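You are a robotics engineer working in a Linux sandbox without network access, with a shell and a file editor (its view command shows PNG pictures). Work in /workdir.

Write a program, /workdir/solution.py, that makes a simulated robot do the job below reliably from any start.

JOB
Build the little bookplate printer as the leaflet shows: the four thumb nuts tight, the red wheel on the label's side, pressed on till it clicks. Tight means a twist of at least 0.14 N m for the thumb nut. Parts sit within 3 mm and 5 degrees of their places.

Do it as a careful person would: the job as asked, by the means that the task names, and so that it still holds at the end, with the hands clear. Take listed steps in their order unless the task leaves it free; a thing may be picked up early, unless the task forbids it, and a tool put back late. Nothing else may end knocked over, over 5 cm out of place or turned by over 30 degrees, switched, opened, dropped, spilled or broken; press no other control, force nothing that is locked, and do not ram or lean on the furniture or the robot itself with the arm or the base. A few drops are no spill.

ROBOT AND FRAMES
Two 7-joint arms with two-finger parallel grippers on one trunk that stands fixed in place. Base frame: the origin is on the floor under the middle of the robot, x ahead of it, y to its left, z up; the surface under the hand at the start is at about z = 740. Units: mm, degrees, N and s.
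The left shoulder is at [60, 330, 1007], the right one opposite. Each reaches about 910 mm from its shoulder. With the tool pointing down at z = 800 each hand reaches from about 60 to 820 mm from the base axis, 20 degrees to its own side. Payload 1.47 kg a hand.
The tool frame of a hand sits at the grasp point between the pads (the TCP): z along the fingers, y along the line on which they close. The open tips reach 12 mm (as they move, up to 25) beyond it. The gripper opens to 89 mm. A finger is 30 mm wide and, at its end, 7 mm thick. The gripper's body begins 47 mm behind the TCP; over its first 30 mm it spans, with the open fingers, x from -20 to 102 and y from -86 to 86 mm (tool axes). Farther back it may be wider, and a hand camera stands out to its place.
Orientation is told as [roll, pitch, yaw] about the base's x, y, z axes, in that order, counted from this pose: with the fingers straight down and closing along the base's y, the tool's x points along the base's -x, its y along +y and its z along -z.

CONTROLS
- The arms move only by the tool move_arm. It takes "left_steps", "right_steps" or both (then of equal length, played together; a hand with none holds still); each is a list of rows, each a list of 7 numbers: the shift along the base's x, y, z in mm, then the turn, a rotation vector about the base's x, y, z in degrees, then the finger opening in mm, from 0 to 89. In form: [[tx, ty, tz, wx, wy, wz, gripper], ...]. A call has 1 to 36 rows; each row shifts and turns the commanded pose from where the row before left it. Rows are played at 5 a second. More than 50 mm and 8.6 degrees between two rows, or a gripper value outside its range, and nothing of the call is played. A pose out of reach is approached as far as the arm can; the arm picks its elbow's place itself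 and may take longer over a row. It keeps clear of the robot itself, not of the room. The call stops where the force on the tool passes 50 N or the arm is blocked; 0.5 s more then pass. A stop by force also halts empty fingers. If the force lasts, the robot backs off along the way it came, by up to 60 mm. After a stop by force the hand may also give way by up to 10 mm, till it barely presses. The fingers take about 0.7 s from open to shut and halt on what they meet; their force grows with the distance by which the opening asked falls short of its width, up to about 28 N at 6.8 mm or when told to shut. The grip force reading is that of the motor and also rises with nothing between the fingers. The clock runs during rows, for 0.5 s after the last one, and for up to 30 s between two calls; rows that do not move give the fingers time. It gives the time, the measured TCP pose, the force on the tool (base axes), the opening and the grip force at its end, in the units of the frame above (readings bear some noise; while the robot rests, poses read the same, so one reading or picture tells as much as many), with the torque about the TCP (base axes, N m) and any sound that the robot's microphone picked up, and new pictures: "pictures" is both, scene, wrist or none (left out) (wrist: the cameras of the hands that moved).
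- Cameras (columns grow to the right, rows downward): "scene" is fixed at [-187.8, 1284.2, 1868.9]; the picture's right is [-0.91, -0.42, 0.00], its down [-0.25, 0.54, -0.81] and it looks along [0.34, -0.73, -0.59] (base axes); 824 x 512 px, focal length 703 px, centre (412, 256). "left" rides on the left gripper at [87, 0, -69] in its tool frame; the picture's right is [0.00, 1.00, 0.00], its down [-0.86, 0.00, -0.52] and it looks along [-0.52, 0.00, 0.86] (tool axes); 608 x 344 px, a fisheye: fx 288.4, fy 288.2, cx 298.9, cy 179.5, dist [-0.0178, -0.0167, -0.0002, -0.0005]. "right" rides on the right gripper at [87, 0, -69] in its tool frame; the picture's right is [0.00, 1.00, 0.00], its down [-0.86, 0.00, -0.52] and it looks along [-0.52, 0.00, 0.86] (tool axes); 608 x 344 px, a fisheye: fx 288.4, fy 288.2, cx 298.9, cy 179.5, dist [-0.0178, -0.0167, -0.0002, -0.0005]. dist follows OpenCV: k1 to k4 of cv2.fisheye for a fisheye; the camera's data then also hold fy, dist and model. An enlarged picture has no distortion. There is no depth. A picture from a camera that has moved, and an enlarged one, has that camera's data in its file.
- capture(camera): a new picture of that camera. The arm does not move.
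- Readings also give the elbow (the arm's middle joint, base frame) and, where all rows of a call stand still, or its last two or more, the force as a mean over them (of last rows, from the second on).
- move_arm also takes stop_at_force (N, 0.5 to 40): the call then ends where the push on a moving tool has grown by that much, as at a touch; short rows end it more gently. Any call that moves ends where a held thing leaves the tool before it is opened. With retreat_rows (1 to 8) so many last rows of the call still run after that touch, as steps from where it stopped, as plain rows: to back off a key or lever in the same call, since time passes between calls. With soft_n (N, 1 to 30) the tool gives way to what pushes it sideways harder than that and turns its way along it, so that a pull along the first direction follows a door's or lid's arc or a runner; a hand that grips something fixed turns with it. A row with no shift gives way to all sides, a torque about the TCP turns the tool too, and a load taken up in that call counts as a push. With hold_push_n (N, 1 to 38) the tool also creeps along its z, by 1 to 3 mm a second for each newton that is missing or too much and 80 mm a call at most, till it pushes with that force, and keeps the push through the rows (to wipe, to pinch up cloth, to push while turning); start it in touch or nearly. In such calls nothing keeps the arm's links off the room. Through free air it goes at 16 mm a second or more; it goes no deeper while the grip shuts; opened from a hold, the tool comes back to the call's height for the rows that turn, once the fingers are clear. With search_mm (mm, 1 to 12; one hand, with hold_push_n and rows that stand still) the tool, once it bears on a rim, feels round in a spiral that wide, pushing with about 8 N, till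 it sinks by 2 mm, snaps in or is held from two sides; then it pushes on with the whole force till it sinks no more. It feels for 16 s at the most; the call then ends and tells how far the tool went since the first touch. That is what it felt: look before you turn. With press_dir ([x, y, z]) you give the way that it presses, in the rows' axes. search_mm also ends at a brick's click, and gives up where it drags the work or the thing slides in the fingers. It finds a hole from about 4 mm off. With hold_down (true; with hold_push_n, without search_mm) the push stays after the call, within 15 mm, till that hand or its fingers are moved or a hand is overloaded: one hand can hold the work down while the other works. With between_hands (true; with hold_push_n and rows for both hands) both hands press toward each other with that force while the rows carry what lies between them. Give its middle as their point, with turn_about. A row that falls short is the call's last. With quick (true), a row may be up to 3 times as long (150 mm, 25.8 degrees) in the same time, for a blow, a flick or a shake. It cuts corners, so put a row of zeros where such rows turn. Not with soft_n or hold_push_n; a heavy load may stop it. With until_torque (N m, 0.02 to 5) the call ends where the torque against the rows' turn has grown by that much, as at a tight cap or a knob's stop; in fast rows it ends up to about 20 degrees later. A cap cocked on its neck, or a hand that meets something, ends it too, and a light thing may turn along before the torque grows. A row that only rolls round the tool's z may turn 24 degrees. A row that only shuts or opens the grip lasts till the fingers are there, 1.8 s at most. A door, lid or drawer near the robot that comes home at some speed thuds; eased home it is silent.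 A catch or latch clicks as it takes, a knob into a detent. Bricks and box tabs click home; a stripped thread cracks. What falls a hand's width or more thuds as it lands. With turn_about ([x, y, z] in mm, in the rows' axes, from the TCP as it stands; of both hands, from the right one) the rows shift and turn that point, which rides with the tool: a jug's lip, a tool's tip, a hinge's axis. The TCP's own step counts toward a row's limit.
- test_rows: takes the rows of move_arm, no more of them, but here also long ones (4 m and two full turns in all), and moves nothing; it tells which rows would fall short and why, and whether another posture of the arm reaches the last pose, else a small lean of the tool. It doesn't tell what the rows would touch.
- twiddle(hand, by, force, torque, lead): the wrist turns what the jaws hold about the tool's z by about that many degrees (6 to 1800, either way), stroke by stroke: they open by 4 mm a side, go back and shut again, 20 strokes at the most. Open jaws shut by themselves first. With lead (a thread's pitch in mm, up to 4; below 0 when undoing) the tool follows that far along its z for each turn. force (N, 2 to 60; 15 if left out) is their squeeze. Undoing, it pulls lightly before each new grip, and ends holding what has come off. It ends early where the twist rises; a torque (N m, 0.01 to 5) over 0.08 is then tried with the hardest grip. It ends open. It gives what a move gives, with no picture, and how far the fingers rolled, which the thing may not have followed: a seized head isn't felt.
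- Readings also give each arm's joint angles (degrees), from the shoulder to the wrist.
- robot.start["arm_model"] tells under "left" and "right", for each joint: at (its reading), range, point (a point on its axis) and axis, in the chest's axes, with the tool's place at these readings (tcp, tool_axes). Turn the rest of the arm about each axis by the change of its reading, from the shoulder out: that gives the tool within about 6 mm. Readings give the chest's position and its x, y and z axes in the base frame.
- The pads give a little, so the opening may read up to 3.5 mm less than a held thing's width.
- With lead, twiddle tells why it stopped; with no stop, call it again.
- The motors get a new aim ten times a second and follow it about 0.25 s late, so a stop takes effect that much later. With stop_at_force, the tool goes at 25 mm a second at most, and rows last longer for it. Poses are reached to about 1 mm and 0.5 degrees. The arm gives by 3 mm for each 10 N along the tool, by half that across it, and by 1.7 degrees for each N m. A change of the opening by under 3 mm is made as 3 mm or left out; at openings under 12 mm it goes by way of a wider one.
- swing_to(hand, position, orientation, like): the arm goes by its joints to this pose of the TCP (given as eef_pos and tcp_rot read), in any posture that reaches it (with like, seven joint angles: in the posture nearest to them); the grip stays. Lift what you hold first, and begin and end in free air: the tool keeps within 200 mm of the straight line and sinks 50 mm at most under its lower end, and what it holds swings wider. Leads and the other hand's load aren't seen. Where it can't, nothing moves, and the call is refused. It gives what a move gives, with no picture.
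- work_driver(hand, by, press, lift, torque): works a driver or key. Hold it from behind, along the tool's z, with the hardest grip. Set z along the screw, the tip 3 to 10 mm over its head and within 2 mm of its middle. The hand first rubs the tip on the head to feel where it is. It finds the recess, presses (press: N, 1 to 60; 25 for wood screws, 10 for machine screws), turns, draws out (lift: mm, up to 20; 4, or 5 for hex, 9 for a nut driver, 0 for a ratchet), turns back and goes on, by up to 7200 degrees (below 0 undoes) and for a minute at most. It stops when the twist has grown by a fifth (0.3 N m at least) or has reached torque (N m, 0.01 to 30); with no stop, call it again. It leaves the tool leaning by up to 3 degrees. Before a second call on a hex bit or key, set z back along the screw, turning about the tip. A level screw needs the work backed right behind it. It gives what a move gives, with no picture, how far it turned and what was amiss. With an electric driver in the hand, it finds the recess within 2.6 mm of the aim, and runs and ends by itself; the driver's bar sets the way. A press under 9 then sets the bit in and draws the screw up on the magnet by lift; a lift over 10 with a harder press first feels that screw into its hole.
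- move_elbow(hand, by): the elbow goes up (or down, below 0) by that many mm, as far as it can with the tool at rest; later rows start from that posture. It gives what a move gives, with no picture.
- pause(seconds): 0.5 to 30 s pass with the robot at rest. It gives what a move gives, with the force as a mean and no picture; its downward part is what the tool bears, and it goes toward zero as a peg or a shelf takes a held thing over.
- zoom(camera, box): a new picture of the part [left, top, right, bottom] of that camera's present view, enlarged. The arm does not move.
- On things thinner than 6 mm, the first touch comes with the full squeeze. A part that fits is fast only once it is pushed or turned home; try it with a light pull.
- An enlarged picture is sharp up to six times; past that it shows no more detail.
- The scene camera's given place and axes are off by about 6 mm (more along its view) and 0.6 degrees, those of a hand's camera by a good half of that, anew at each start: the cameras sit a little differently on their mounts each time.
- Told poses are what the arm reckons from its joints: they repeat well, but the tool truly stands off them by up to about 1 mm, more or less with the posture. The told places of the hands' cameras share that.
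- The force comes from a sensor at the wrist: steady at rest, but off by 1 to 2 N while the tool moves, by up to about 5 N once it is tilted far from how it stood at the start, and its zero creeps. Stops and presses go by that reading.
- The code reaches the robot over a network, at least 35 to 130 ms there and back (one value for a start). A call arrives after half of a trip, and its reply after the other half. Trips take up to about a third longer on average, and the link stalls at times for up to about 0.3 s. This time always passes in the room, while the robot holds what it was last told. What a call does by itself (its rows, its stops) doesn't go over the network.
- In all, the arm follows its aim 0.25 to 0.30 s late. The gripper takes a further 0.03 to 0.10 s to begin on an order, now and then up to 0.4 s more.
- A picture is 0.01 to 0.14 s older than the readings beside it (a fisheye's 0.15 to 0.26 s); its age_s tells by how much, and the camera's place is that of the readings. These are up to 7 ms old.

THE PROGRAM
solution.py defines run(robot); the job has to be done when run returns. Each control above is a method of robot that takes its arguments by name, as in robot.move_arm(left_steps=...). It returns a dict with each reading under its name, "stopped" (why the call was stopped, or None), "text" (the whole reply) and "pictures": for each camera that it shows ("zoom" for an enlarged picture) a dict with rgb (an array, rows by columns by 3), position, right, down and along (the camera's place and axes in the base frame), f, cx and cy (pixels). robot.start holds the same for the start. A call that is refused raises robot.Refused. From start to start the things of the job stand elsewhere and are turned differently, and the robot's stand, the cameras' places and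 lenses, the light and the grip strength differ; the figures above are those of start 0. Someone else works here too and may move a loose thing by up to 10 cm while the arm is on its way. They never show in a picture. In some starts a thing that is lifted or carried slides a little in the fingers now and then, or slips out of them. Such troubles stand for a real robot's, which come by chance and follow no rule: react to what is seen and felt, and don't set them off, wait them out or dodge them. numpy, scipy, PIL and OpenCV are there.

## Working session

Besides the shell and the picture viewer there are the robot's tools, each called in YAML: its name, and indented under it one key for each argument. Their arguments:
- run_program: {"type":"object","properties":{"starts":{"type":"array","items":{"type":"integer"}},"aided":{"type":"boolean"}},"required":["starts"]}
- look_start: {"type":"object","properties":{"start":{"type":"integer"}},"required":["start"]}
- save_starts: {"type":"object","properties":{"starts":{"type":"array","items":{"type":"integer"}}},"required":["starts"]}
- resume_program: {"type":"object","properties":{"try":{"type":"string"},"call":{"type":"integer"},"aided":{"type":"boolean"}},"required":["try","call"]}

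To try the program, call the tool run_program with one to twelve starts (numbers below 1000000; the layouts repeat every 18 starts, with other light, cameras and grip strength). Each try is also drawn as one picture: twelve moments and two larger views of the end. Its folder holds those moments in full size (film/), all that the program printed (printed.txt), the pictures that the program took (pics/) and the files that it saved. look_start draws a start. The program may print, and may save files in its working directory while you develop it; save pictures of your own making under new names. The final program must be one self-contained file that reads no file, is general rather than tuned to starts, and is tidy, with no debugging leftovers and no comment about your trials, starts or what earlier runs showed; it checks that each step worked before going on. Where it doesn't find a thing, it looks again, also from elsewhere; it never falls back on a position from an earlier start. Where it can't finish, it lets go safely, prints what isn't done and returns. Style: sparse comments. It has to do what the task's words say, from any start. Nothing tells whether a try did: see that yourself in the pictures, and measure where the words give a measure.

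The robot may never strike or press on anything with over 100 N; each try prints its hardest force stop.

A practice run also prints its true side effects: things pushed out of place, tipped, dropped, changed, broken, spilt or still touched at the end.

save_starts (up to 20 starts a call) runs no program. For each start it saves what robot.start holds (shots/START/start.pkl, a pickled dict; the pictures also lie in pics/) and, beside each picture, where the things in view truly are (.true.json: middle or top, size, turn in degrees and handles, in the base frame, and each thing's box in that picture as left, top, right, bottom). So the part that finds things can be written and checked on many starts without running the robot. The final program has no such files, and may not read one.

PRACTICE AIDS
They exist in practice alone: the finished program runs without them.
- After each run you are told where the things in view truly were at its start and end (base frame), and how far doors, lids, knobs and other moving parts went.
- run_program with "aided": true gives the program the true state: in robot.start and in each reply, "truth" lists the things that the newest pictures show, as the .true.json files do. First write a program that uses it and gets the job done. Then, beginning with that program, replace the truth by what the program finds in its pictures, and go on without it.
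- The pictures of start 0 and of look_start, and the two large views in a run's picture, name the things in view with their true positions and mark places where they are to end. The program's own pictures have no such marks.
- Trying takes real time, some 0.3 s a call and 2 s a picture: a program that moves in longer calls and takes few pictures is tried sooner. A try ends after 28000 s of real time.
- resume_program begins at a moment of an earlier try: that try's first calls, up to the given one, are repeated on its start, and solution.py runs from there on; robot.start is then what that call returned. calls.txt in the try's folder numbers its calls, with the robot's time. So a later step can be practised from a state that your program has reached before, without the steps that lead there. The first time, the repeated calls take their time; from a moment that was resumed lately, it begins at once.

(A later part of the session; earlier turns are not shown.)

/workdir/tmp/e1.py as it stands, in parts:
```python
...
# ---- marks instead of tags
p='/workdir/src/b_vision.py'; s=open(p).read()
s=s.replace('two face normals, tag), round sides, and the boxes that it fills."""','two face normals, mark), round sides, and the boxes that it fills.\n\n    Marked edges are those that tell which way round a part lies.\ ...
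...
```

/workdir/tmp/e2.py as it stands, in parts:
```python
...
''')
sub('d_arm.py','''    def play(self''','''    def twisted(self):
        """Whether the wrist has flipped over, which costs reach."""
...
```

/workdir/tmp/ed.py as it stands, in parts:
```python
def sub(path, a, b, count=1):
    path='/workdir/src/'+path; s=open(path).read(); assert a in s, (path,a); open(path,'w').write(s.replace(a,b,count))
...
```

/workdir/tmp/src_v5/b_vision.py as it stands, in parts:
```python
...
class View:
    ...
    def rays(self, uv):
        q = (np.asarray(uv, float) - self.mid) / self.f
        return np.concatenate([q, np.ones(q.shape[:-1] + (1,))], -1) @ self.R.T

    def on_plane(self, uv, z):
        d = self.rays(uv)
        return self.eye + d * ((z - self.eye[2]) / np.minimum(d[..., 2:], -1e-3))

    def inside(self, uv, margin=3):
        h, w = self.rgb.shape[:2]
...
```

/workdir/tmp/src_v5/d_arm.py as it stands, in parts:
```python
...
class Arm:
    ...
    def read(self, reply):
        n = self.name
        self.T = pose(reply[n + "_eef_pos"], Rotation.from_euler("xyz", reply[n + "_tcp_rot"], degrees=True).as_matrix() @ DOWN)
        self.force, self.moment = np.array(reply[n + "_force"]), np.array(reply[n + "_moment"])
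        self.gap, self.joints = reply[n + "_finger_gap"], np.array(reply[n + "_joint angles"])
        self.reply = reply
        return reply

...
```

```bash
cd /workdir && sed -n 900,1350p solution.py
```

```text
class Bench:
    """The mat, the table round it, and whatever stands behind it."""

    def __init__(self, mat, views):
        self.mat, self.top, self.far = mat, mat[2, 3], MAT[0] / 2
        place = lambda box: (mat @ box[0], box[1])
        self.table = [place(span((-self.far - 30, -550, -60), (self.far + 140, 550, -MAT[2])))]
        self.solid = self.table + SHAPES["mat"].placed(mat)
        ys, bare, seen = np.arange(-550, 551, 10), 0, 0
        strip = apply(mat, [[(self.far + x, y, -MAT[2]) for x in (30, 45, 60)] for y in ys])
        for view in views:
            uv = view.project(strip)
            shown = view.inside(uv) & (view.sample(np.float32(view.cover(view.blockers, 2)), uv) == 0)
            shown &= np.abs(strip[..., 1] - view.eye[1]) < 200
            bare = bare + (shown & (view.sample(sum(tints(view, mat).values()), uv) < 0.3)).sum(1)
            seen = seen + shown.sum(1)
        taken = np.convolve(bare < 0.5 * seen, np.ones(3), "same") > 0
        self.behind = []
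        for first, last in np.flatnonzero(np.diff(np.r_[0, taken, 0])).reshape(-1, 2):
            low, high = ys[first], ys[last - 1]
            if high - low > 90:
                board = pose((self.far + 70, (low + high) / 2, 150), turn(Y, 19.3)), np.array([10, (high - low) / 2, 170])
                front = self.far + (40 if abs(high - low - LEAFLET) < 50 else 7)
                self.behind += [place(span((front, low, -MAT[2]), (self.far + 140, high, 67))), place(board)]

    def tops(self, kind, T, base):
        """The heights of the tops that a thing there may lie on."""
        outside = (np.abs(apply(inv(self.mat), T[:3, 3])) - MAT / 2)[:2].max()
        on_deck = base is not None and (np.abs(apply(inv(base), T[:3, 3]))[:2] < [105, 58]).all()
        tops = self.top + np.array([0, -MAT[2], DECK, PLATE_TOP, SPACERS.get(kind, 0)])
        return tops[[outside < 3, outside > -3, on_deck, on_deck and kind == "felt", outside < 0 and not on_deck]]


def levelled(kind, T, tops):
    """The nearest way of lying flat, and whether that is on one of the floors; None if the thing leans."""
    for rest, height in RESTS[kind]:
        up = T[:3, :3] @ rest[2]
        if kind.endswith("roller"):
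            up = np.cross(T[:3, 0], np.cross(Z, T[:3, 0]))
        elif kind in ROUND and rest is SIDE:
            up = np.cross(T[:3, 2], np.cross(Z, T[:3, 2]))
        if angle(up, Z) < 14:
            R = turn(unit(np.cross(up, Z)), angle(up, Z)) @ T[:3, :3]
            z = min((floor + height for floor in tops), key=lambda z: abs(z - T[2, 3]))
            resting = abs(z - T[2, 3]) < 4.5
            return pose([*T[:2, 3], z if resting else T[2, 3]], R), resting
    return None, False


def settle(views, kind, T, tops, blockers, reaches=(8, 5, 3, 2, 2)):
    """The best pose near T, either way round and leaning or flat: (pose, share of edges seen, whether flat)."""
    pairs, options = [(view, SHAPES[kind]) for view in views], []

    def judged(T):
        hits, marks = evidence(pairs, T, blockers)
        share = hits.sum() / max(len(hits), 40)
        sunk = min(tops) - 2 - (SHAPES[kind].rows[:, :3] @ T[2, :3]).min() - T[2, 3] if kind in ROUND else 0
        return share + 1.6 * (hits - 0.5) @ marks / max(len(hits), 150) - 0.05 * max(sunk, 0), share, T

    for twin in [UPRIGHT] + TWINS.get(kind, []):
        merit, share, free = judged(fit(pairs, T @ pose(R=twin), (8, 8, 6, 8, 8, 10), reaches, blockers))
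        options.append((merit, free, share, False))
        flat, resting = levelled(kind, free, tops)
        if flat is not None:
            lean = np.linalg.norm(rotvec(flat[:3, :3] @ free[:3, :3].T))
            sigma = (8, 8, 0.1 if resting and len(views) == 1 else 3, 0.02, 0.02, 10)
            flat_merit, flat_share, flat = judged(fit(pairs, flat, sigma, reaches[1:], blockers))
            if flat_share > share - ((0.6 if kind in SLABS else 0.25) if resting and lean < 4 else 0.05):
                options[-1] = max(merit, flat_merit) + 0.03 * resting, levelled(kind, flat, tops)[0], max(share, flat_share), True
    merit, T, share, flat = max(options, key=lambda option: option[0] + 0.06 * (option is options[0] and len(views) == 1))
    return T, min(share, merit), flat


class Search:
    """Looks for parts in a set of views: by colour in a grid of cells over the bench, then by outline."""

    def __init__(self, views, bench, doubts, rng):
        self.views, self.bench, self.doubts, self.rng = views, bench, doubts, rng
        self.low, high = corners(bench.table).min(0) - 20, corners(bench.table).max(0) + 20
        self.low[2], high[2] = bench.top - MAT[2] - CELL / 2, bench.top + ROD_TOP + 30
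        self.size = np.ceil((high - self.low) / CELL).astype(int)
        self.tints = [{colour: np.uint8(255 * tint) for colour, tint in tints(view, bench.mat).items()} for view in views]
        self.blind = [view.cover(view.blockers, 2) | view.cover(bench.behind, -3) | ~view.cover(bench.table) for view in views]
        self.free, self.ground = np.ones(self.size, bool), np.full(self.size[:2], bench.top)
        self.known, self.blockers, self.base = collections.defaultdict(list), [], None
        self.fill(bench.solid + bench.behind, -1.5)

    def window(self, box, grow):
        """The ranges of the cells round a box."""
        low, high = (np.clip((f(corners([box], grow), 0) - self.low) / CELL, 0, self.size).astype(int) for f in (np.min, np.max))
        return tuple(map(slice, low, high))

    def fill(self, boxes, grow):
        for box in boxes:
            window = self.window(box, CELL)
            cells = self.low + CELL * np.moveaxis(np.mgrid[window], 0, -1)
            self.free[window] &= ~within(cells.reshape(-1, 3), [box], grow).reshape(cells.shape[:3])

    def add(self, kind, T):
        boxes = SHAPES[kind].placed(T)
        self.known[FAMILY.get(COLOURS[kind], COLOURS[kind])] += boxes
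        self.blockers += boxes
        self.base = T if kind == "base" else self.base
        self.fill(boxes, -2)
        for box in boxes:
            ground = self.ground[self.window(box, 25)[:2]]
            ground[:] = np.maximum(ground, corners([box])[:, 2].max())

    def volume(self, colour, on_top):
        """How well each cell agrees with the colour in the views that show it."""
        sums = np.zeros((*self.size[[2, 0, 1]], 2), np.float32)
        for view, tint, blind in zip(self.views, self.tints, self.blind):
            alike = view.cover([] if on_top else self.known[FAMILY.get(colour, colour)], 1.5)
            weight = ~blind & ~alike & ~(view.cover(self.blockers, 1.5) & (tint[colour] < 128))
            image = np.dstack([tint[colour] * weight / np.float32(255), weight])
            K = np.array([[view.f, 0, view.mid[0]], [0, view.f, view.mid[1]], [0, 0, 1]]) @ view.R.T
            for k, layer in enumerate(sums):
                H = K @ np.stack([CELL * Y, CELL * X, self.low + k * CELL * Z - view.eye], 1)
                layer += cv2.warpPerspective(image, H, layer.shape[1::-1], flags=cv2.INTER_NEAREST | cv2.WARP_INVERSE_MAP)
        return (self.free * np.moveaxis(sums[..., 0] / (sums[..., 1] + 0.4), 0, 2) ** 2).ravel()

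    def doubt(self, kind, p):
        return sum(np.linalg.norm(p - spot, axis=-1) < 15 for what, spot in self.doubts if what == kind)

    def fitted(self, kind, T):
        """The thing that the views show near a pose; it counts for nothing if it lies inside another."""
        views = [view for view in self.views if view.inside(view.project(T[:3, 3]), -20)]
        T, share, flat = settle(views, kind, T, self.bench.tops(kind, T, self.base), self.blockers)
        inner = corners([(B, half / 2) for B, half in SHAPES[kind].placed(T)])
        return Thing(kind, T, flat, share * (within(inner, self.blockers, -1).mean() < 0.3))

    def confirm(self, thing):
        """The thing, if it still lies about where it is thought to."""
        found = self.fitted(thing.kind, thing.T)
        return found if found.share > SURE and not self.doubt(thing.kind, thing.T[:3, 3]) else None

    def find(self, kind, on_top=False):
        """One more part of a kind, or None. With on_top it may lie on something of its own colour."""
        shape, rng, volume = SHAPES[kind], self.rng, self.volume(COLOURS[kind], on_top)
        extent = corners(shape.boxes)
        points = rng.uniform(extent.min(0) - 9, extent.max(0) + 9, (4000, 3))
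        core = points[within(points, shape.boxes, -0.5)][:24]
        halo = points[within(points, shape.boxes, 9) & ~within(points, shape.boxes, 5)][:32]
        probes, signs = np.vstack([core, halo]), np.repeat([1 / len(core), -0.8 / len(halo)], [len(core), len(halo)])
        strides = np.array([self.size[1] * self.size[2], self.size[2], 1])

        def filled(R, p):
            cell = np.rint((probes @ R.transpose(0, 2, 1) + p[:, None] - self.low) / CELL).astype(int)
            return volume[np.clip(cell, 0, self.size - 1) @ strides] @ signs

        def score(R, p, blur):
            lowest = (R[:, 2] @ extent.T).min(1) + p[:, 2]
            ground = self.ground[tuple(np.clip((p - self.low) / CELL, 0, self.size - 1).astype(int).T[:2])]
            astray = np.maximum(self.bench.top - MAT[2] - 4 - lowest, 0) + np.maximum(lowest - ground - 13, 0)
            return filled(R, p) + 1.5 * outline(self.views, shape, R, p, blur) - 0.05 * astray - 0.15 * self.doubt(kind, p)

        middle = core.mean(0) if kind == "base" else np.zeros(3)
        seeds = np.flatnonzero(volume > 0.25)
        i, j, k = np.unravel_index(seeds, self.size)
        above = self.low[2] + CELL * k - self.ground[i, j] - middle[2]
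        seeds = seeds[np.abs(above) <= CELL / 2 if kind == "base" else above < 45]
        if not len(seeds):
            return None
        seeds = rng.choice(seeds, min(len(seeds), 2500), False, volume[seeds] ** 2 / (volume[seeds] ** 2).sum())
        turns = [turn(Z, a) @ rest for rest, _ in RESTS[kind][:2] for a in range(0, 360, 8)]
        if kind != "base":
            turns += list(Rotation.from_quat(rng.normal(size=(500, 4))).as_matrix())
        turns = np.array(turns)
        steps = np.rint((probes - middle) @ turns.transpose(0, 2, 1) / CELL).astype(int) @ strides
        rough = np.array([volume.take(seeds[:, None] + step, mode="clip") @ np.float32(signs) for step in steps])
        which = np.argpartition(-rough, 3, 0)[:3].copy()
        order = np.argsort(-np.take_along_axis(rough, which, 0).ravel())[:2500]
        R = turns[which.ravel()[order]]
        p = self.low + CELL * np.transpose(np.unravel_index(seeds[order % len(seeds)], self.size)) - R @ middle
        found = evolve(score, R, p, np.array([5, 5, 1, 0, 0, 3] if kind == "base" else [3, 3, 3, 6, 6, 5]), rng)
        results, tried = [], []
        for T, merit in found:
            if len(tried) < 3 and merit > found[0][1] - 0.15 and all(
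                    np.linalg.norm(T[:3, 3] - U[:3, 3]) > 8 or np.abs(T[:3, :3].T @ U[:3, :3]).max(0).min() < 0.9 for U in tried):
                tried.append(T)
                results.append((self.fitted(kind, T), merit))
        thing, merit = max(results, key=lambda result: result[0].share + 0.5 * result[1])
        thing.share -= max(0, 1.35 - merit) / 2
        return thing if thing.share > 0.42 else None


# ---------------------------------------------------------------- looking, moving and handling

class Workshop:
    """What is known of the bench, and the ways to look at it and to move things on it."""

    def __init__(self, robot):
        self.robot, self.rng = robot, np.random.default_rng(1)
        self.arms = [Arm(robot, "left"), Arm(robot, "right")]
        self.bench = self.base = None
        self.failures = Trouble, robot.Refused, ValueError, cv2.error
        self.loose, self.built, self.spacers, self.doubts, self.memo = [], [], [], [], {}

    def printer(self, without=None):
        parts = [("base", np.eye(4))] + self.built if self.base is not None else []
        return [box for kind, place in parts if kind != without for box in SHAPES[kind].placed(self.base @ place)]

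    def things(self, without=None):
        return self.printer(without) + [box for thing in self.loose if thing is not without for box in thing.boxes()]

    def room(self, without=None):
        """The boxes of all that a hand may meet."""
        return self.bench.solid + self.bench.behind + self.things(without)

    def load(self, arm, T=None):
        return arm.held.boxes((arm.T if T is None else T) @ arm.hold) if arm.held else []

    def travel(self, arm, goal, gap=None):
        """Goes to a pose; an arm whose posture is in the way is first brought back to its usual one."""
        if not self.fly(arm, goal, gap) or arm.twisted():
            self.park(arm)
            if not self.fly(arm, goal, gap):
                arm.missed.append(arm.wrist(goal))
                raise Trouble("the arm did not get there")

    def fly(self, arm, goal, gap=None):
        """Moves through free air, no higher than need be; tells whether the hand arrived."""
        gap, room, best = arm.opening if gap is None else gap, self.room(), (math.inf, [])
        free = lambda T: clearances(arm.boxes(T, arm.gap if arm.held else max(gap, arm.gap)) + self.load(arm, T), room, 16)
        needed, straight = np.minimum(free(arm.T), free(goal)) - 1, [arm.T] + arm.route([goal], 35)
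        for pull in (0, 60, 130):
            poses, heights, failed = [], [], 0
            for k, T in enumerate(straight):
                inward = unit((arm.shoulder - T[:3, 3]) * [1, 1, 0])
                T = shifted(T, pull * math.sin(math.pi * k / (len(straight) - 1)) * inward)
                if arm.held and k < len(straight) - 1:
                    T[2, 3] = min(T[2, 3], arm.at[2])
                while T[2, 3] < 1160 and (free(T) < needed).any():
                    T[2, 3] += 10
                poses.append(T)
                heights.append(T[2, 3])
            raised = np.where(np.array(heights) > [T[2, 3] + 1 for T in straight], heights, 0) if not arm.held else heights
            heights = np.maximum(heights, np.maximum(np.r_[raised[1:], 0], np.r_[0, raised[:-1]]))
            heights = np.minimum(np.maximum.accumulate(heights), np.maximum.accumulate(heights[::-1])[::-1])
            for k, T in enumerate(poses):
                T[2, 3] = heights[k]
                failed += T[2, 3] >= 1160 or (k % 2 == 1 and arm.solve(T, 0.4) is None)
            cost = max(heights) - max(arm.at[2], goal[2, 3]) + 0.5 * pull + 100 * failed
            best = min(best, (cost, poses), key=lambda option: option[0])
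            if cost < 30:
                break
        if arm.go(*best[1], goal, gap=gap, settle=2):
            raise Trouble("the arm was stopped on its way")
        return arm.off(goal) < 5

    def park(self, arm):
        home = hand_pose((330, 480 * arm.side, 1060), 90 * arm.side)
        if arm.off(home) > 20 and not self.fly(arm, home):
            arm.shift(max(0, 1050 - arm.at[2]) * Z)
        if arm.off(home) > 20 or np.abs(arm.joints - arm.solve(home)).max() > 50:
            arm.swing(home)

    def use(self, arm):
        self.park(self.arms[1 - self.arms.index(arm)])

    def gaze(self, point, yaws, slant=33, distance=250):
        """Brings a hand's camera to look down at a point along one of the yaws; gives the arm, or None."""
        arms = sorted(self.arms, key=lambda arm: np.linalg.norm(point - arm.shoulder))
        for yaw, arm in itertools.product(yaws, arms):
            T = hand_pose((0, 0, 0), yaw, 31 - slant)
            T[:3, 3] = point - T[:3, :3] @ (distance * arm.camera[:3, 2] + arm.camera[:3, 3])
            if 25 < arm.wound(T) < 335 and clearance(arm.boxes(T, 89), self.room()) > 15 and arm.solve(T) is not None:
                self.use(arm)
                self.travel(arm, T, 89)
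                return arm
        return None

    def tiles(self, extra=False):
        """Pictures all along the mat, and on request some more all round the printer."""
        views = []
        for arm in sorted(self.arms, key=lambda arm: -arm.side * (arm.at[1] - 480 * arm.side), reverse=True):
            self.use(arm)
            for k, y in enumerate((-120, 0, 120, 240, 360)):
                point, T = apply(self.bench.mat, (0, y * arm.side, 0)), hand_pose((0, 0, 0), 90 * arm.side, 12)
                T[:3, 3] = point + (50 if (k + extra) % 2 else -50, 0, 340) - T[:3, :3] @ arm.camera[:3, 3]
                while arm.solve(T) is None and T[0, 3] > 250:
                    T[0, 3] -= 15
                self.travel(arm, T, 89)
                views.append(arm.view([point + (a, b * arm.side, 0) for a in (-190, 190) for b in (-40, 200)]))
        for yaw in (-15, 40, -50, 110, -110) if extra and self.base is not None else ():
            arm = self.gaze(apply(self.base, (0, 0, 40)), (yaw, yaw + 20, yaw - 20), 45, 300)
            if arm:
                views.append(arm.view(corners(self.printer(), 60)))
        return views

    def places(self, kind):
        """The places for a kind of part that are still empty."""
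        taken = [place for what, place in self.built if what == kind]
        return [P for P in STEPS.get(kind, []) if all(np.linalg.norm((P - B)[:3, 3]) > 1 for B in taken)]

    def unseen(self, kind):
        return len(self.places(kind)) - sum(thing.kind == kind for thing in self.loose)

    def survey(self, views=None, needed=None):
        """Finds the base and all parts that are not built in; looks again if one that is needed is not clearly seen."""
        views, earlier = views or self.tiles(), self.loose
        for again in (False, True):
            search = Search(views, self.bench, self.doubts, self.rng)
            self.find_base(search)
            if self.base is not None:
                self.find_parts(search, earlier, needed)
                kinds = [needed] if needed else STEPS
                if again or not any(map(self.unseen, kinds)) and all(t.share > SURE for t in self.loose if t.kind in kinds):
                    return
            if not again:
                views = views + self.tiles(extra=True)
        raise Trouble("the base was not found")

    def find_parts(self, search, earlier, needed):
        def note(*finds):
            thing = max(filter(None, finds), key=lambda thing: thing.share, default=None)
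            if thing:
                self.loose.append(thing)
                search.add(thing.kind, thing.T)

        self.loose = []
        for kind, place in self.built:
            search.add(kind, self.base @ place)
        for thing in earlier:
            note(self.unseen(thing.kind) and search.confirm(thing))
        for kind in sorted(COLOURS, key=lambda kind: kind == needed):
            for _ in range(self.unseen(kind)):
                found = search.find(kind)
                seated = [search.confirm(Thing(kind, self.base @ place)) for place in self.places(kind) if kind == needed]
                note(found, not (found and found.share > SURE) and search.find(kind, on_top=True), *seated)

    def find_base(self, search):
        if self.base is not None:
            pairs, blockers = [(view, SHAPES["base"]) for view in search.views], self.printer()[len(SHAPES["base"].boxes):]
            T = fit(pairs, self.base, (8, 8, 3, 0.02, 0.02, 5), blockers=blockers)
            if support(pairs, T, blockers) > 0.48:
                T[2, 3] = self.bench.top
                self.base = T if np.abs(T - self.base)[:3, 3].max() > 4 else self.base
                return search.add("base", self.base)
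        found = search.find("base")
        if found:
            same = self.base is None or found.T[:3, 1] @ self.base[:3, 1] > 0
            self.base = found.T @ pose(R=turn(Z, 0 if same else 180))
        if self.base is not None:
            search.add("base", self.base)

    def look_at_base(self, arm, spread=4):
        shape = SHAPES["base"]
        view, blockers = arm.view(corners(shape.placed(self.base), 6)), self.things()[len(shape.boxes):] + self.load(arm)
        T, share = track(view, shape, self.base, (spread, spread, 0, 0, 0, spread / 2.5), (10, 10, 0.3, 0.1, 0.1, 5), blockers)
        if share < 0.5:
            raise Trouble("the base is not where it was")
        self.place_base(T)
        return view

    def place_base(self, T):
        self.base = pose([*T[:2, 3], self.bench.top], turn(Z, heading(T[:3, 0])))

    def look_at(self, arm, thing):
        extent = corners(thing.boxes(), 14)
        view = arm.view(np.vstack([extent, corners([(pose(thing.T[:3, 3]), np.array([45, 45, 0]))])]))
        blockers, tops = self.things(thing), self.bench.tops(thing.kind, thing.T, self.base)
        spread = (4, 4, 0.5, 1, 1, 4) if thing.flat else (4, 4, 2, 4, 4, 4)
        T = track(view, thing.shape, thing.T, spread, (8, 8, 2, 4, 4, 8), blockers)[0]
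        T, share, flat = settle([view], thing.kind, T, tops, blockers, (16, 12, 8, 5, 3, 2))
        if share < 0.5:
            raise Trouble(f"the {thing.kind} is not where it was")
        thing.lay(T, flat)

    def look_in_hand(self, arm):
        thing, T0 = arm.held, arm.T @ arm.hold
        view = arm.view(corners(thing.boxes(T0), 12))
        T, share = track(view, thing.shape, T0, (3, 0, 3, 0, 5, 0), (3, 0.3, 1.5, 0.7, 4, 0.7), axes=arm.T[:3, :3])
        hold = inv(arm.T) @ T
        if share < 0.45:
            raise Trouble(f"the {thing.kind} lies oddly in the fingers")
        arm.hold = hold

    def fits(self, arm, T, width, room, way):
        """The cost and the opening for working at a pose, or None; way(T) gives the other poses that the hand takes."""
        if T[2, 2] > -0.3 or not 24 < arm.wound(T) < 336:
            return None
        key = arm.name, np.rint(T * [20, 20, 20, 2]).astype(int).tobytes(), width, way
        if key not in self.memo:
            self.memo[key], poses, openings = None, way(T), []
            for spare in (14, 8, 5):
                gap = min(89.0, width + spare)
                clear = clearance(arm.boxes(T, gap), room, 8)
                for P in poses + [back(T, 20)]:
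                    clear = min(clear, clearance(arm.boxes(P, gap), room, 8)) if clear > 0.8 else clear
                openings += [(6 / clear + 0.3 * (14 - spare), gap)] if clear > 0.8 else []
                if clear > 3:
                    break
            q = arm.solve(T) if openings else None
            if q is not None and all(arm.solve(P, 0.7) is not None for P in (poses[0], poses[-1])):
                strain = abs(q[6]) / 100 + max(0, abs(q[6]) - 130) / 6 + max(0, 70 - q[3]) / 8 + np.clip(11 - q[5] / 2, 0, 12)
                self.memo[key] = min(openings)[0] + 0.1 * angle(T[:3, 2], -Z) + strain, min(openings)[1]
        return self.memo[key]

    def taking(self, arm, thing, grasp, room):
        return self.fits(arm, thing.T @ grasp.G, grasp.width, room, clear_of_rods if self.on_printer(thing.T) else upward)

    def plan(self, thing, goals, way, room):
        """The cheapest way to take a thing to one of the goals, or None."""
        best = None
        for grasp, arm in itertools.product(GRASPS[thing.kind], self.arms) if thing.flat or thing.kind != "nut" else ():
            bound = best.cost - grasp.cost if best else math.inf
            usable = [goal for goal in goals if goal[2, :3] @ grasp.G[:3, 2] < -0.5] if bound > 1.5 else []
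            taking = usable and self.taking(arm, thing, grasp, room)
            for goal in usable if taking and taking[0] < bound else ():
                putting = self.fits(arm, goal @ grasp.G, grasp.width, room, way)
                if putting and (not best or grasp.cost + taking[0] + putting[0] < best.cost):
                    best = Plan(grasp.cost + taking[0] + putting[0], thing, arm, grasp, goal, taking[1], putting[1])
        return best

    def on_printer(self, T):
        return (np.abs(apply(inv(self.base), T[:3, 3]))[:2] < [125, 85]).all()

    def reach(self, arm, T, gap):
        """Brings the open fingers from close by to a grasp."""
        arm.go(back(T, 24), gap=gap, settle=1)
        if arm.go(T, pace=5, stop_at_force=8) and arm.off(T) > 2.5:
            raise Trouble("the fingers met something")

    def seize(self, plan):
        """Shuts the fingers on the thing. False if a close look shows that the plan does not suit it."""
        _, thing, arm, grasp, _, gap, _ = plan
        self.use(arm)
        self.travel(arm, back(thing.T @ grasp.G, 70), gap)
        before, flat, self.memo = thing.T[:3, :3], thing.flat, {}
        try:
            self.look_at(arm, thing)
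            taking = self.taking(arm, thing, grasp, self.room(thing))
            if not taking or np.abs(rotvec(thing.T[:3, :3] @ before.T)).max() > 10 or (flat and not thing.flat):
                return False
            self.reach(arm, thing.T @ grasp.G, taking[1])
            arm.grip(max(0, grasp.width - 9))
            if abs(arm.gap - grasp.width + 1) > 4:
                arm.grip(taking[1])
                raise Trouble(f"the fingers missed the {thing.kind}")
        except Trouble:
            self.doubts.append((thing.kind, thing.T[:3, 3]))
            raise
        arm.hold = inv(grasp.G)
        arm.hold[[0, 2], 3] = (inv(arm.T) @ thing.T)[[0, 2], 3]
        arm.held, arm.width = thing, grasp.width
        self.loose.remove(thing)
        return True

    def withdraw(self, arm):
        """Lifts what the hand holds clear of its place."""
```

```bash
cd /workdir && sed -n 1350,1814p solution.py
```

```text
        """Lifts what the hand holds clear of its place."""
        room, T, out = self.room(), arm.T @ arm.hold, -arm.T[:3, 2]
        rise = self.bench.top + ROD_TOP + 12 - corners(self.load(arm))[:, 2].min() if self.on_printer(T) else 28
        moves = [max(rise, 15) * Z, 45 * out, 45 * unit(out * [1, 1, 0]) + 3 * Z]
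        before = np.minimum(clearances(self.load(arm), room), 0)
        rubs = [min((clearances(arm.held.boxes(shifted(T, k * d)), room) - before).min() for k in (0.15, 0.3, 0.5, 0.75, 1)) for d in moves]
        move = moves[0] if rubs[0] > -1 or (arm.held.kind in BARS and T[2, 2] ** 2 > 0.9) else moves[int(np.argmax(rubs))]
        if arm.shift(move, pace=15, stop_at_force=22):
            raise Trouble(f"the {arm.held.kind} is stuck")

    def let_go(self, arm, gap, distance=45):
        arm.held = None
        arm.grip(gap)
        arm.shift(-distance * arm.T[:3, 2], pace=20, settle=2)

    def spots(self, thing, keep_free=()):
        """Some roomy places on the mat near a thing."""
        others = self.things(thing) + self.bench.behind + self.spacers + list(keep_free)
        grid = apply(self.bench.mat, list(itertools.product(range(-90, 91, 20), range(-380, 381, 20), [0])))
        space = clearances(others, [(pose(p + 20 * Z), np.array([1, 1, 20.0])) for p in grid], 90)
        stretch = np.min([np.linalg.norm((grid - arm.shoulder)[:, :2], axis=1) for arm in self.arms], 0)
        merit = space - 0.06 * np.linalg.norm(grid - thing.T[:3, 3], axis=1) - 0.15 * np.abs(stretch - 470)
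        spots = []
        for p in grid[np.argsort(-merit)]:
            if len(spots) < 12 and all(np.linalg.norm(p - q) > 70 for q in spots):
                spots.append(p)
        return spots

    def move_aside(self, thing, tilts, keep_free=(), then=None):
        """Lays a thing down at a roomy place, where then(thing, room) gives a plan. False if there is no way."""
        room, spots, self.memo = self.room(thing), self.spots(thing, keep_free), {}
        others, plans, onward = room[len(self.bench.solid):] + self.spacers + list(keep_free), [], {}

        def price(T):
            laid = Thing(thing.kind, T)
            key = np.rint(10 * laid.T).astype(int).tobytes()
            if key not in onward:
                plan = clearance(laid.boxes(), others) > 10 and (then(laid, room) if then else Plan(0, *[None] * 6))
                onward[key] = 0.5 * plan.cost if plan else None
            return onward[key]

        for (grasp, released, resting), arm in itertools.product(carrying_grasps(thing, room, tilts), self.arms):
            taking, known = self.taking(arm, thing, grasp, room), len(plans)
            for spot in spots if taking else ():
                for P in (pose(spot, turn(Z, yaw)) for yaw in range(0, 360, 30)):
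                    putting = price(P @ resting) is not None and self.fits(arm, P @ released @ grasp.G, grasp.width, room, upward)
                    if putting:
                        cost = grasp.cost + taking[0] + putting[0] + price(P @ resting)
                        plans.append((Plan(cost, thing, arm, grasp, P @ released, taking[1], putting[1]), P @ resting))
                if len(plans) > known:
                    break
            if plans and (len({plan.grasp for plan, _ in plans}) > 15 or grasp.cost + 8 > min(plan.cost for plan, _ in plans)):
                break
        if not plans:
            return False
        plan, resting = min(plans, key=lambda option: option[0].cost)
        if self.seize(plan):
            self.withdraw(plan.arm)
            self.lay_down(plan.arm, plan.goal, plan.last_gap)
            self.loose.append(Thing(thing.kind, resting))
        return True

    def lay_down(self, arm, goal, gap):
        self.travel(arm, shifted(goal, 25 * Z) @ inv(arm.hold))
        self.look_in_hand(arm)
        arm.go(shifted(goal, 10 * Z) @ inv(arm.hold), settle=1)
        arm.shift(-13 * Z, pace=2, stop_at_force=3)
        self.let_go(arm, gap)

    def make_safe(self, arm):
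        """Puts down whatever is between the fingers, and takes the hand away."""
        with contextlib.suppress(*self.failures):
            if arm.held:
                if self.on_printer(arm.T):
                    self.withdraw(arm)
                thing, boxes = Thing(arm.held.kind, arm.T @ arm.hold), lambda T: self.load(arm, T) + arm.boxes(T)
                foot, others = [*thing.T[:2, 3], corners(boxes(arm.T))[:, 2].min()], self.things() + self.spacers + self.bench.behind
                tools = [shifted(arm.T, spot - foot) for spot in self.spots(thing)]
                tool = max(tools, key=lambda T: clearance(boxes(T), others, 15) - 100 * (arm.solve(T) is None))
                self.travel(arm, shifted(tool, 25 * Z))
                arm.shift(-45 * Z, pace=4, stop_at_force=4)
        high = self.bench.top + ROD_TOP + 45
        with contextlib.suppress(*self.failures):
            if arm.held or arm.at[2] < high:
                self.let_go(arm, min(89.0, arm.gap + 9) if arm.held else max(arm.opening, arm.gap), 30)
                arm.shift(max(0, high - arm.at[2]) * Z, pace=20)


# ---------------------------------------------------------------- the leaflet's steps

STEPS = {"bearing": [pose((0, y, 25)) for y in (43, -43)],
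         "short roller": [pose((0, 0, 35.7), turn(Z, -90))],
         "block": [pose((0, y, 59)) for y in (43, -43)],
         "plate": [pose((0, 0, 56))],
         "felt": [pose((0, 0, 62.5))],
         "long roller": [pose((0, 0, 81.5), turn(Z, -90))],
         "cap": [pose((0, y, 90)) for y in (43, -43)],
         "nut": [pose((x, y, 106.5)) for x, y in (RODS[0], RODS[3], RODS[1], RODS[2])],
         "wheel": [pose((0, -83, 81.5), turn(X, 90))]}
# How far above its place a part is let go, because the hand has no room further down.
LET_GO = {"bearing": 17.0, "cap": 11.0, "plate": 4.0, "felt": 4.0}
# The twist that the nuts are given, and the pitch and the length of their thread.
TIGHT, PITCH, THREAD = 0.25, 1.5, 8.5
# How far from its shoulder a hand can stand upright over a rod, and how far the base may be drawn.
REACH, DRAW = 697.0, 45.0


def turns(kind):
    """The turns of a part that leave it as it was."""
    if kind in ROUND:
        return [turn(Z, a) for a in range(0, 360, 15)]
    if kind.endswith("roller"):
        return [turn(Z, b) @ turn(X, a) for b in ((0, 180) if kind == "short roller" else (0,)) for a in range(-40, 41, 10)]
    return [turn(Z, b) @ turn(X, a) for a in ((0, 180) if kind in EITHER_WAY else (0,)) for b in (0, 180)]


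def in_place(kind, D):
    """Whether a part that is off its place by D sits there; a nut or the wheel only has to be started."""
    if kind in ROUND:
        return np.linalg.norm(D[:2, 3]) < 4 and -5 < D[2, 3] < 13 and angle(D[:3, 2], Z) < 12
    square = max(abs(D[0, 0]) if kind == "short roller" else D[0, 0], 0) if kind.endswith("roller") else max(
        np.trace(D[:3, :3] @ R) for R in turns(kind)) / 2 - 0.5
    return np.linalg.norm(D[:3, 3] * [0.3 if kind in SLABS else 1, 1, 1]) < 3.5 and square > math.cos(math.radians(4))


def tilt(thing):
    return 90 * round(angle(thing.T[:3, 2], Z) / 90)


def stroke(T):
    """The poses that the hand takes while it screws a nut down."""
    return [shifted(T, 30 * Z)] + [pose(T[:3, 3], turn(Z, -a) @ T[:3, :3]) for a in range(20, 141, 20)]


class Job(Workshop):
    def begin(self):
        views = []
        for arm in self.arms:
            arm.go(hand_pose((400, 250 * arm.side, 1090), 0), gap=89, settle=1)
            arm.calibrate()
            views.append(arm.view([(x, 250 * arm.side + y, TABLE) for x in (270, 780) for y in (-300, 300)]))
        self.bench = Bench(find_mat(views)[0], views)
        for _ in range(3):
            tiles, rough = views + self.tiles(), self.bench.mat
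            mat, share = find_mat(tiles)
            self.bench = Bench(mat, tiles)
            if share > 0.4 and np.abs(mat - rough).max() < 60:
                break
        else:
            raise Trouble("the mat was not found")
        self.survey(tiles)
        for thing in self.loose:
            if thing.kind in SPACERS and thing.T[2, 3] > self.bench.top + RESTS[thing.kind][0][1] + 1:
                self.spacers += thing.boxes(shifted(thing.T, -8 * Z))

    def find_label(self):
        """Turns the base's frame so that the label faces its -y."""
        near = self.base @ pose(R=turn(Z, 0 if self.base[0, 1] > 0 else 180))
        for offsets in ((0, 20, -20, 40, -40), (35, 50), (-35, -50)):
            arm = self.gaze(apply(near, (0, -45, 7)), [heading(near[:3, 1]) + a for a in offsets], 45, 290)
            if arm:
                self.base = near
                view, redness = self.look_at_base(arm), []
                for xs in (np.arange(-40, 41, 2), np.r_[-96:-54:2, 56:98:2]):
                    points = apply(self.base, [(x, -58, z) for x in xs for z in (5.5, 7, 8.5)])
                    points = points[~hidden(points, view.eye, self.things()[1:] + view.blockers, 1) & view.inside(view.project(points))]
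                    colours = view.sample(view.smooth, view.project(points)) if len(points) > 20 else np.full((1, 3), np.nan)
                    redness.append(np.median(np.log(colours[:, 0] / colours[:, 1])))
                if np.isfinite(redness).all():
                    self.base = self.base @ pose(R=turn(Z, 0 if redness[0] - redness[1] > 0.17 else 180))
                    return
        raise Trouble("the label's side could not be told")

    def lack(self, base):
        """By how much the worst rod is out of reach, or the room at the wheel's side is too tight."""
        stretch = max(min(np.linalg.norm((apply(base, (x, y, 0)) - arm.shoulder)[:2]) for arm in self.arms) for x, y in RODS)
        room = clearance([(base @ pose((0, -110, 80)), np.array([30, 20, 5]))], self.bench.behind, 60)
        return max(stretch - REACH, 22 - room)

    def choose_stand(self):
        """Where the base has to stand for the hands to work on it, or None if it may stay."""
        if self.lack(self.base) < 0:
            return None
        square = heading(self.bench.mat[:3, 1]) + (0 if self.base[:3, 0] @ self.bench.mat[:3, 1] > 0 else 180)
        shifts = [np.array([a, b, 0]) for a in range(-60, 1, 3) for b in range(-60, 61, 6) if math.hypot(a, b) <= DRAW]
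        cost = lambda T: (max(self.lack(T), -22) + 0.1 * np.abs(T - self.base)[:2, 3].sum()
                          - 5 * clearance(SHAPES["base"].placed(T)[:1], self.spacers, 21))
        return min((pose(self.base[:3, 3] + d, turn(Z, square)) for d in shifts), key=cost)

    def draw_to(self, stand):
        """Walks the empty base to a stand by its two supports."""
        swept = [(T, half + 10) for T, half in SHAPES["base"].placed(stand)[:1]]
        for _ in range(6):
            blocking = [thing for thing in self.loose if thing.kind not in SPACERS and clearance(thing.boxes(), swept) < 0]
            if blocking:
                self.move_aside(blocking[0], (0, 90, 180), swept)
        for _ in range(7):
            wanted = apply(inv(self.base) @ stand, [(-68, 0, 0), (68, 0, 0)])[:, :2] - [(-68, 0), (68, 0)]
            if np.abs(wanted).max() < 3.5:
                break
            pulls = np.linalg.solve([[1, 0.4], [0.4, 1]], wanted[:, 1])
            end = int(np.abs(pulls).argmax())
            self.pull_support(end, wanted[end, 0], float(np.clip(pulls[end], -30, 30)))

    def take_hold(self, place, grasps, room, way):
        """Grips something at a place on the base; gives the arm and the opening to let go with."""
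        self.memo = {}
        options = [(grasp.cost + taking[0], arm, grasp, taking[1]) for grasp in grasps for arm in self.arms
                   for taking in [self.fits(arm, self.base @ place @ grasp.G, grasp.width, room, way)] if taking]
        if not options:
            raise Trouble("no hand can take hold there")
        _, arm, grasp, gap = min(options, key=lambda option: option[0])
        self.use(arm)
        self.travel(arm, back(self.base @ place @ grasp.G, 70), gap)
        self.look_at_base(arm)
        self.reach(arm, self.base @ place @ grasp.G, gap)
        arm.grip(grasp.width - 12)
        return arm, gap

    def pull_support(self, end, along, across):
        sign = 2 * end - 1
        pivot = pose((-160 * sign, 0, 0))
        swung = pivot @ pose(R=turn(Z, sign * math.degrees(across / 228))) @ inv(pivot)
        arm, gap = self.take_hold(np.eye(4), SUPPORTS[end], self.room(), upward)
        hold = inv(arm.T) @ self.base
        for move, distance in ((swung, across), (pose(along * X), along)):
            if abs(distance) > 2:
                goal = self.base @ move @ inv(hold)
                stopped = arm.go(goal, pace=4, stop_at_force=38)
                lag = (goal[:3, 3] - arm.at) * [1, 1, 0]
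                if not stopped and np.linalg.norm(lag) < 15:
                    arm.shift(lag, pace=4, stop_at_force=25)
                    arm.shift(-lag)
                self.place_base(arm.T @ hold)
        self.let_go(arm, gap, 80)
        self.look_at_base(arm, 6)

    def fetch(self, kind, place):
        """Gets a part into a hand in a grasp that suits its place, moving or turning it on the mat first if need be."""
        lift, way = LET_GO.get(kind, 0.0) * Z, self.way(kind)
        for _ in range(8):
            goals = [shifted(self.base @ place @ pose(R=R), lift) for R in turns(kind)]
            onward, plans = lambda thing, room: self.plan(thing, goals, way, room), []
            parts = [thing for thing in self.loose if thing.kind == kind]
            parts = [thing for thing in parts if self.on_printer(thing.T)] or parts
            for thing in parts:
                self.memo = {}
                plans += filter(None, [onward(thing, self.room(thing))])
            plan = min(plans, key=lambda plan: plan.cost, default=None)
            if plan and self.seize(plan):
                self.withdraw(plan.arm)
                return plan.arm, inv(self.base) @ shifted(plan.goal, -lift), plan.last_gap
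            if not plan and not self.rearrange(parts, onward):
                break
        raise Trouble(f"no {kind} could be taken up")

    def rearrange(self, parts, onward):
        """One move that brings one of the parts nearer to being put in. False if there is none."""
        fallen = [thing for thing in parts if thing.T[2, 2] < 0.5]
        moves = [(thing, (0, 90) if thing.kind == "wheel" else (0,), onward) for thing in parts]
        moves += [(thing, (tilt(thing) - 90,), None) for thing in fallen]
        moves += [(thing, (tilt(thing),), self.righting()) for thing in fallen]
        moves += [(thing, (0, 90, 180), None) for thing in parts if np.linalg.norm(self.spots(thing)[0] - thing.T[:3, 3]) > 45]
        moves += [(other, (0, 90, 180), None) for thing in parts for other in self.loose
                  if other is not thing and clearance(thing.boxes(), other.boxes()) < 25]
        return any(self.move_aside(thing, tilts, then=then) for thing, tilts, then in moves)

    def righting(self):
        """A planner that tells whether a fallen part can be taken so as to turn it up by a quarter."""
        grasps = {}

        def planner(thing, room):
            key = np.rint(thing.T[2, :3]).astype(int).tobytes()
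            if key not in grasps:
                grasps[key] = [option[0] for option in carrying_grasps(thing, self.bench.solid, (tilt(thing) - 90,))]
            for grasp, arm in itertools.product(grasps[key][:20], self.arms):
                taking = self.taking(arm, thing, grasp, room)
                if taking:
                    return Plan(grasp.cost + taking[0], *[None] * 6)
        return planner

    def way(self, kind):
        if kind == "wheel":
            return lambda T: [back(T, 50)] + [shifted(T, d * self.base[:3, 1]) for d in (3, -13, -26)]
        return stroke if kind == "nut" else clear_of_rods

    def install(self, kind, place):
        arm, place, gap = self.fetch(kind, place)
        out = place[:3, 2] if kind == "wheel" else Z
        hover = 26 if kind == "wheel" else ROD_TOP + 12 - corners(SHAPES[kind].placed(place))[:, 2].min()
        tool = lambda distance: self.base @ shifted(place, distance * out) @ inv(arm.hold)
        self.travel(arm, tool(hover))
        for _ in range(3):
            self.look_at_base(arm)
            self.look_in_hand(arm)
            if clearance(arm.boxes(tool(LET_GO.get(kind, 0) + 2)), self.room()) < -2 or arm.solve(tool(0), 0.5) is None:
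                raise Trouble(f"the {kind} has slid too far in the fingers")
            arm.go(tool(hover - 5), settle=1)
            if {"nut": self.screw, "wheel": self.press_on, "plate": self.lay_on, "felt": self.lay_on}.get(kind, self.lower)(arm, tool):
                break
            arm.shift(np.linalg.norm(tool(hover)[:3, 3] - arm.at) * self.base[:3, :3] @ out, pace=10, stop_at_force=22, settle=2)
        else:
            raise Trouble(f"the {kind} does not go in")
        self.let_go(arm, gap, max(40, self.bench.top + ROD_TOP + 55 - arm.at[2]))
        if kind not in ROUND + SLABS:
            self.sight(arm, kind, place)

    def resume(self, thing, place):
        """Drives home a nut that is on its rod, or the wheel that is on its stub."""
        self.memo = {}
        plan = self.plan(thing, [thing.T], self.way(thing.kind), self.room(thing))
        if not plan or not self.seize(plan):
            raise Trouble(f"the {thing.kind} cannot be taken where it is")
        arm, left = plan.arm, (inv(self.base @ place) @ thing.T)[2, 3]
        T = arm.T
        tool = lambda distance: shifted(T, (distance - left) * (self.base @ place)[:3, 2])
        done = self.screw(arm, tool) if thing.kind == "nut" else self.press_on(arm, tool) or left < 1.5
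        if not done:
            raise Trouble(f"the {thing.kind} does not go home")
        self.let_go(arm, plan.last_gap)

    def lower(self, arm, tool):
        """Lowers a part to where it is let go; if it bears on something before that, it feels its way in."""
        goal = tool(LET_GO.get(arm.held.kind, -1.0))
        left = lambda: arm.at[2] - goal[2, 3]
        arm.go(goal, pace=5, stop_at_force=7)
        for _ in range(2):
            if left() > 4.5:
                arm.press(5, search_mm=3)
                arm.shift(-left() * Z, pace=5, stop_at_force=7)
        return left() < 4.5

    def lay_on(self, arm, tool):
        """Brings the plate or the felt just over its place; a push on its far end would bend the wrist aside."""
        height = LET_GO[arm.held.kind]
        if arm.go(tool(height + 9), pace=5, stop_at_force=5, settle=1):
            return False
        self.look_at_base(arm)
        self.look_in_hand(arm)
        if arm.go(tool(height), pace=1.5, stop_at_force=2):
            arm.shift(1.5 * Z)
        left = arm.at[2] - tool(height)[2, 3]
        arm.go(tool(height + left))
        return left < 6

    def screw(self, arm, tool):
        left = lambda: arm.at[2] - tool(0)[2, 3]
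        arm.go(tool(-1), pace=4, stop_at_force=4)
        if left() > THREAD + 3:
            arm.press(4, search_mm=2)
            if left() > THREAD + (4.5 if "two sides" in arm.reply["text"] else 3):
                return False
        arm.held = None
        self.tighten(arm, tool(0)[2, 3])
        return True

    def tighten(self, arm, level):
        """Turns a nut till it is tight; the hand is kept level with it by the count of turns."""
        left = min(arm.at[2] - level, THREAD)
        for _ in range(7):
            reply = arm.read(self.robot.twiddle(hand=arm.name, by=1080, force=15, torque=TIGHT, lead=PITCH))
            arm.opening, left = arm.gap, max(left - abs(reply["fingers rolled"]) * PITCH / 360, 0)
            if reply["stopped"]:
                break
            arm.shift((level + left - arm.at[2]) * Z)
        if "twist" not in (reply["stopped"] or "") or left > 2.5:
            raise Trouble("a nut did not come tight")

    def press_on(self, arm, tool):
        inward = self.base[:3, 1]
        left = lambda: (tool(0)[:3, 3] - arm.at) @ inward
        arm.go(tool(0), pace=4, stop_at_force=6)
        if left() > 8:
            arm.press(8, inward, search_mm=3)
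        for force in (14, 19, 22, 25):
            if left() > 8:
                return False
            arm.press(force, inward, 6)
            if "snap" in arm.reply["text"] or "click" in arm.reply["text"]:
                arm.shift(-3 * inward)
                return True
        return False

    def sight(self, arm, kind, place):
        """The place on the base that a picture shows a part at; it has to be about the given one."""
        self.look_at_base(arm)
        expected, shape = self.base @ place, SHAPES[kind]
        view = arm.view(corners(shape.placed(expected), 15))
        T, share = track(view, shape, expected, (3, 3, 0, 0, 0, 1.5), (5, 5, 0.1, 0.05, 0.05, 4), self.printer(kind))
        if share < 0.45 or not in_place(kind, inv(expected) @ T):
            raise Trouble(f"the {kind} is not in its place")
        return inv(self.base) @ T

    def centre(self, kind, leeway):
        """Draws the plate or the felt to the middle of the base if it lies off it."""
        place = STEPS[kind][0]
        for attempt in range(5):
            yaws = [heading(self.base[:3, 0]) + a + b for b in (0, 20, -20, 45, -45) for a in (90, -90)]
            arm = self.gaze(apply(self.base, (0, 0, PLATE_TOP)), yaws, 28, 260)
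            if not arm:
                raise Trouble(f"the {kind} cannot be seen")
            now = self.sight(arm, kind, place)
            if np.linalg.norm((now - place)[:2, 3]) < leeway + 0.25 * attempt and abs(heading(now[:3, 0])) < 2.5:
                return
            arm, gap = self.take_hold(now, ENDS[kind], self.room(kind), clear_of_rods)
            goal = shifted(self.base @ place @ inv(self.base @ now) @ arm.T, 0.5 * Z)
            for _ in range(2):
                arm.go(goal, pace=1, stop_at_force=10)
            self.let_go(arm, gap, 90)
        raise Trouble(f"the {kind} does not stay in the middle")

    def build(self):
        self.begin()
        self.insist(self.find_label, "base")
        stand = self.choose_stand()
        if stand is not None:
            self.insist(lambda: self.draw_to(stand), "base")
        for kind in STEPS:
            while self.places(kind):
                self.insist(lambda: self.step(kind), kind)
        for kind in SLABS:
            self.insist(lambda: self.centre(kind, 2.0), kind, 3)

    def step(self, kind):
        """Puts in one more part of a kind."""
        free = self.places(kind)
        for thing, place in itertools.product(self.loose, free):
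            if thing.kind == kind and in_place(kind, inv(self.base @ place) @ thing.T):
                self.resume(thing, place) if kind in ROUND else self.loose.remove(thing)
                break
        else:
            place = free[0]
            self.install(kind, place)
        self.built.append((kind, place))
        try:
            if kind in SLABS:
                self.centre(kind, 1.2)
        except self.failures:
            self.built.pop()
            raise

    def insist(self, action, kind, tries=8):
        """Does an action; after trouble the hands are freed and the bench is looked over again."""
        for attempt in range(tries):
            try:
                if attempt:
                    self.survey(needed=kind)
                return action()
            except self.failures as trouble:
                print("Trouble:", trouble)
                for arm in self.arms:
                    self.make_safe(arm)
        raise Trouble(f"gave up on the {kind}")


def run(robot):
    job = Job(robot)
    try:
        job.build()
        print("The printer is built.")
    except job.failures as trouble:
        print("Stopped:", trouble, "- not done:", ", ".join(kind for kind in STEPS if job.places(kind)))
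    for arm in job.arms if job.bench else ():
        with contextlib.suppress(*job.failures):
            job.park(arm)
```

```bash
cd /workdir && cat tmp/ed.py && cp -r src tmp/src_v5b && python3 - <<'EOF'
import sys
sys.path.insert(0,'tmp')
from ed import sub
sub('b_vision.py','''    def on_plane(self, uv, z):
        d = self.rays(uv)
        return self.eye + d * ((z - self.eye[2]) / np.minimum(d[..., 2:], -1e-3))

''','')
sub('d_arm.py','''np.array(reply[n + "_moment"])
''','''np.array(reply[n + "_moment"])  #dev
''')
EOF
grep -n "rays(" src/*.py dev_log.py; ./mk.sh; awk 'length>128{print FNR": "length": "$0}' solution.py
```

```text
def sub(path, a, b, count=1):
    path='/workdir/src/'+path; s=open(path).read(); assert a in s, (path,a); open(path,'w').write(s.replace(a,b,count))
def between(path, a, b, new):
    path='/workdir/src/'+path; s=open(path).read(); i=s.index(a); j=s.index(b,i) if b else len(s); open(path,'w').write(s[:i]+new+s[j:])
src/b_vision.py:111:    def rays(self, uv):
1809 solution.py
677: 129:                     for depths, pitches, about in (((8, 4), (-45, 45, -60, 60, -90, 90), 0), ((0,), (-110, 110, -120, 120), -7))]
732: 133:             leeway = TIPPING.get(thing.kind, (0, 0))[int(up[2] < 0.5)] * np.sign(np.cross(up, now) @ closing) * (angle(up, now) > 40)
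740: 142:                         released, resting = (pose(-(edge @ u).min() * Z, np.array([np.cross(closing, u), closing, u])) for u in (held_up, up))
827: 139:         facing = [eye @ n.T - (n * rows[:, :3]).sum(1) > 0.1 * np.linalg.norm(eye, axis=1)[:, None] for n in (rows[:, 6:9], rows[:, 9:12])]
963: 130:                 options[-1] = max(merit, flat_merit) + 0.03 * resting, levelled(kind, flat, tops)[0], max(share, flat_share), True
984: 129:         low, high = (np.clip((f(corners([box], grow), 0) - self.low) / CELL, 0, self.size).astype(int) for f in (np.min, np.max))
1073: 130:                     np.linalg.norm(T[:3, 3] - U[:3, 3]) > 8 or np.abs(T[:3, :3].T @ U[:3, :3]).max(0).min() < 0.9 for U in tried):
1350: 140:         rubs = [min((clearances(arm.held.boxes(shifted(T, k * d)), room) - before).min() for k in (0.15, 0.3, 0.5, 0.75, 1)) for d in moves]
1390: 130:                     putting = price(P @ resting) is not None and self.fits(arm, P @ released @ grasp.G, grasp.width, room, upward)
1421: 133:                 foot, others = [*thing.T[:2, 3], corners(boxes(arm.T))[:, 2].min()], self.things() + self.spacers + self.bench.behind
1510: 136:                     points = points[~hidden(points, view.eye, self.things()[1:] + view.blockers, 1) & view.inside(view.project(points))]
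1643: 135:             if {"nut": self.screw, "wheel": self.press_on, "plate": self.lay_on, "felt": self.lay_on}.get(kind, self.lower)(arm, tool):
1645: 129:             arm.shift(np.linalg.norm(tool(hover)[:3, 3] - arm.at) * self.base[:3, :3] @ out, pace=10, stop_at_force=22, settle=2)
```

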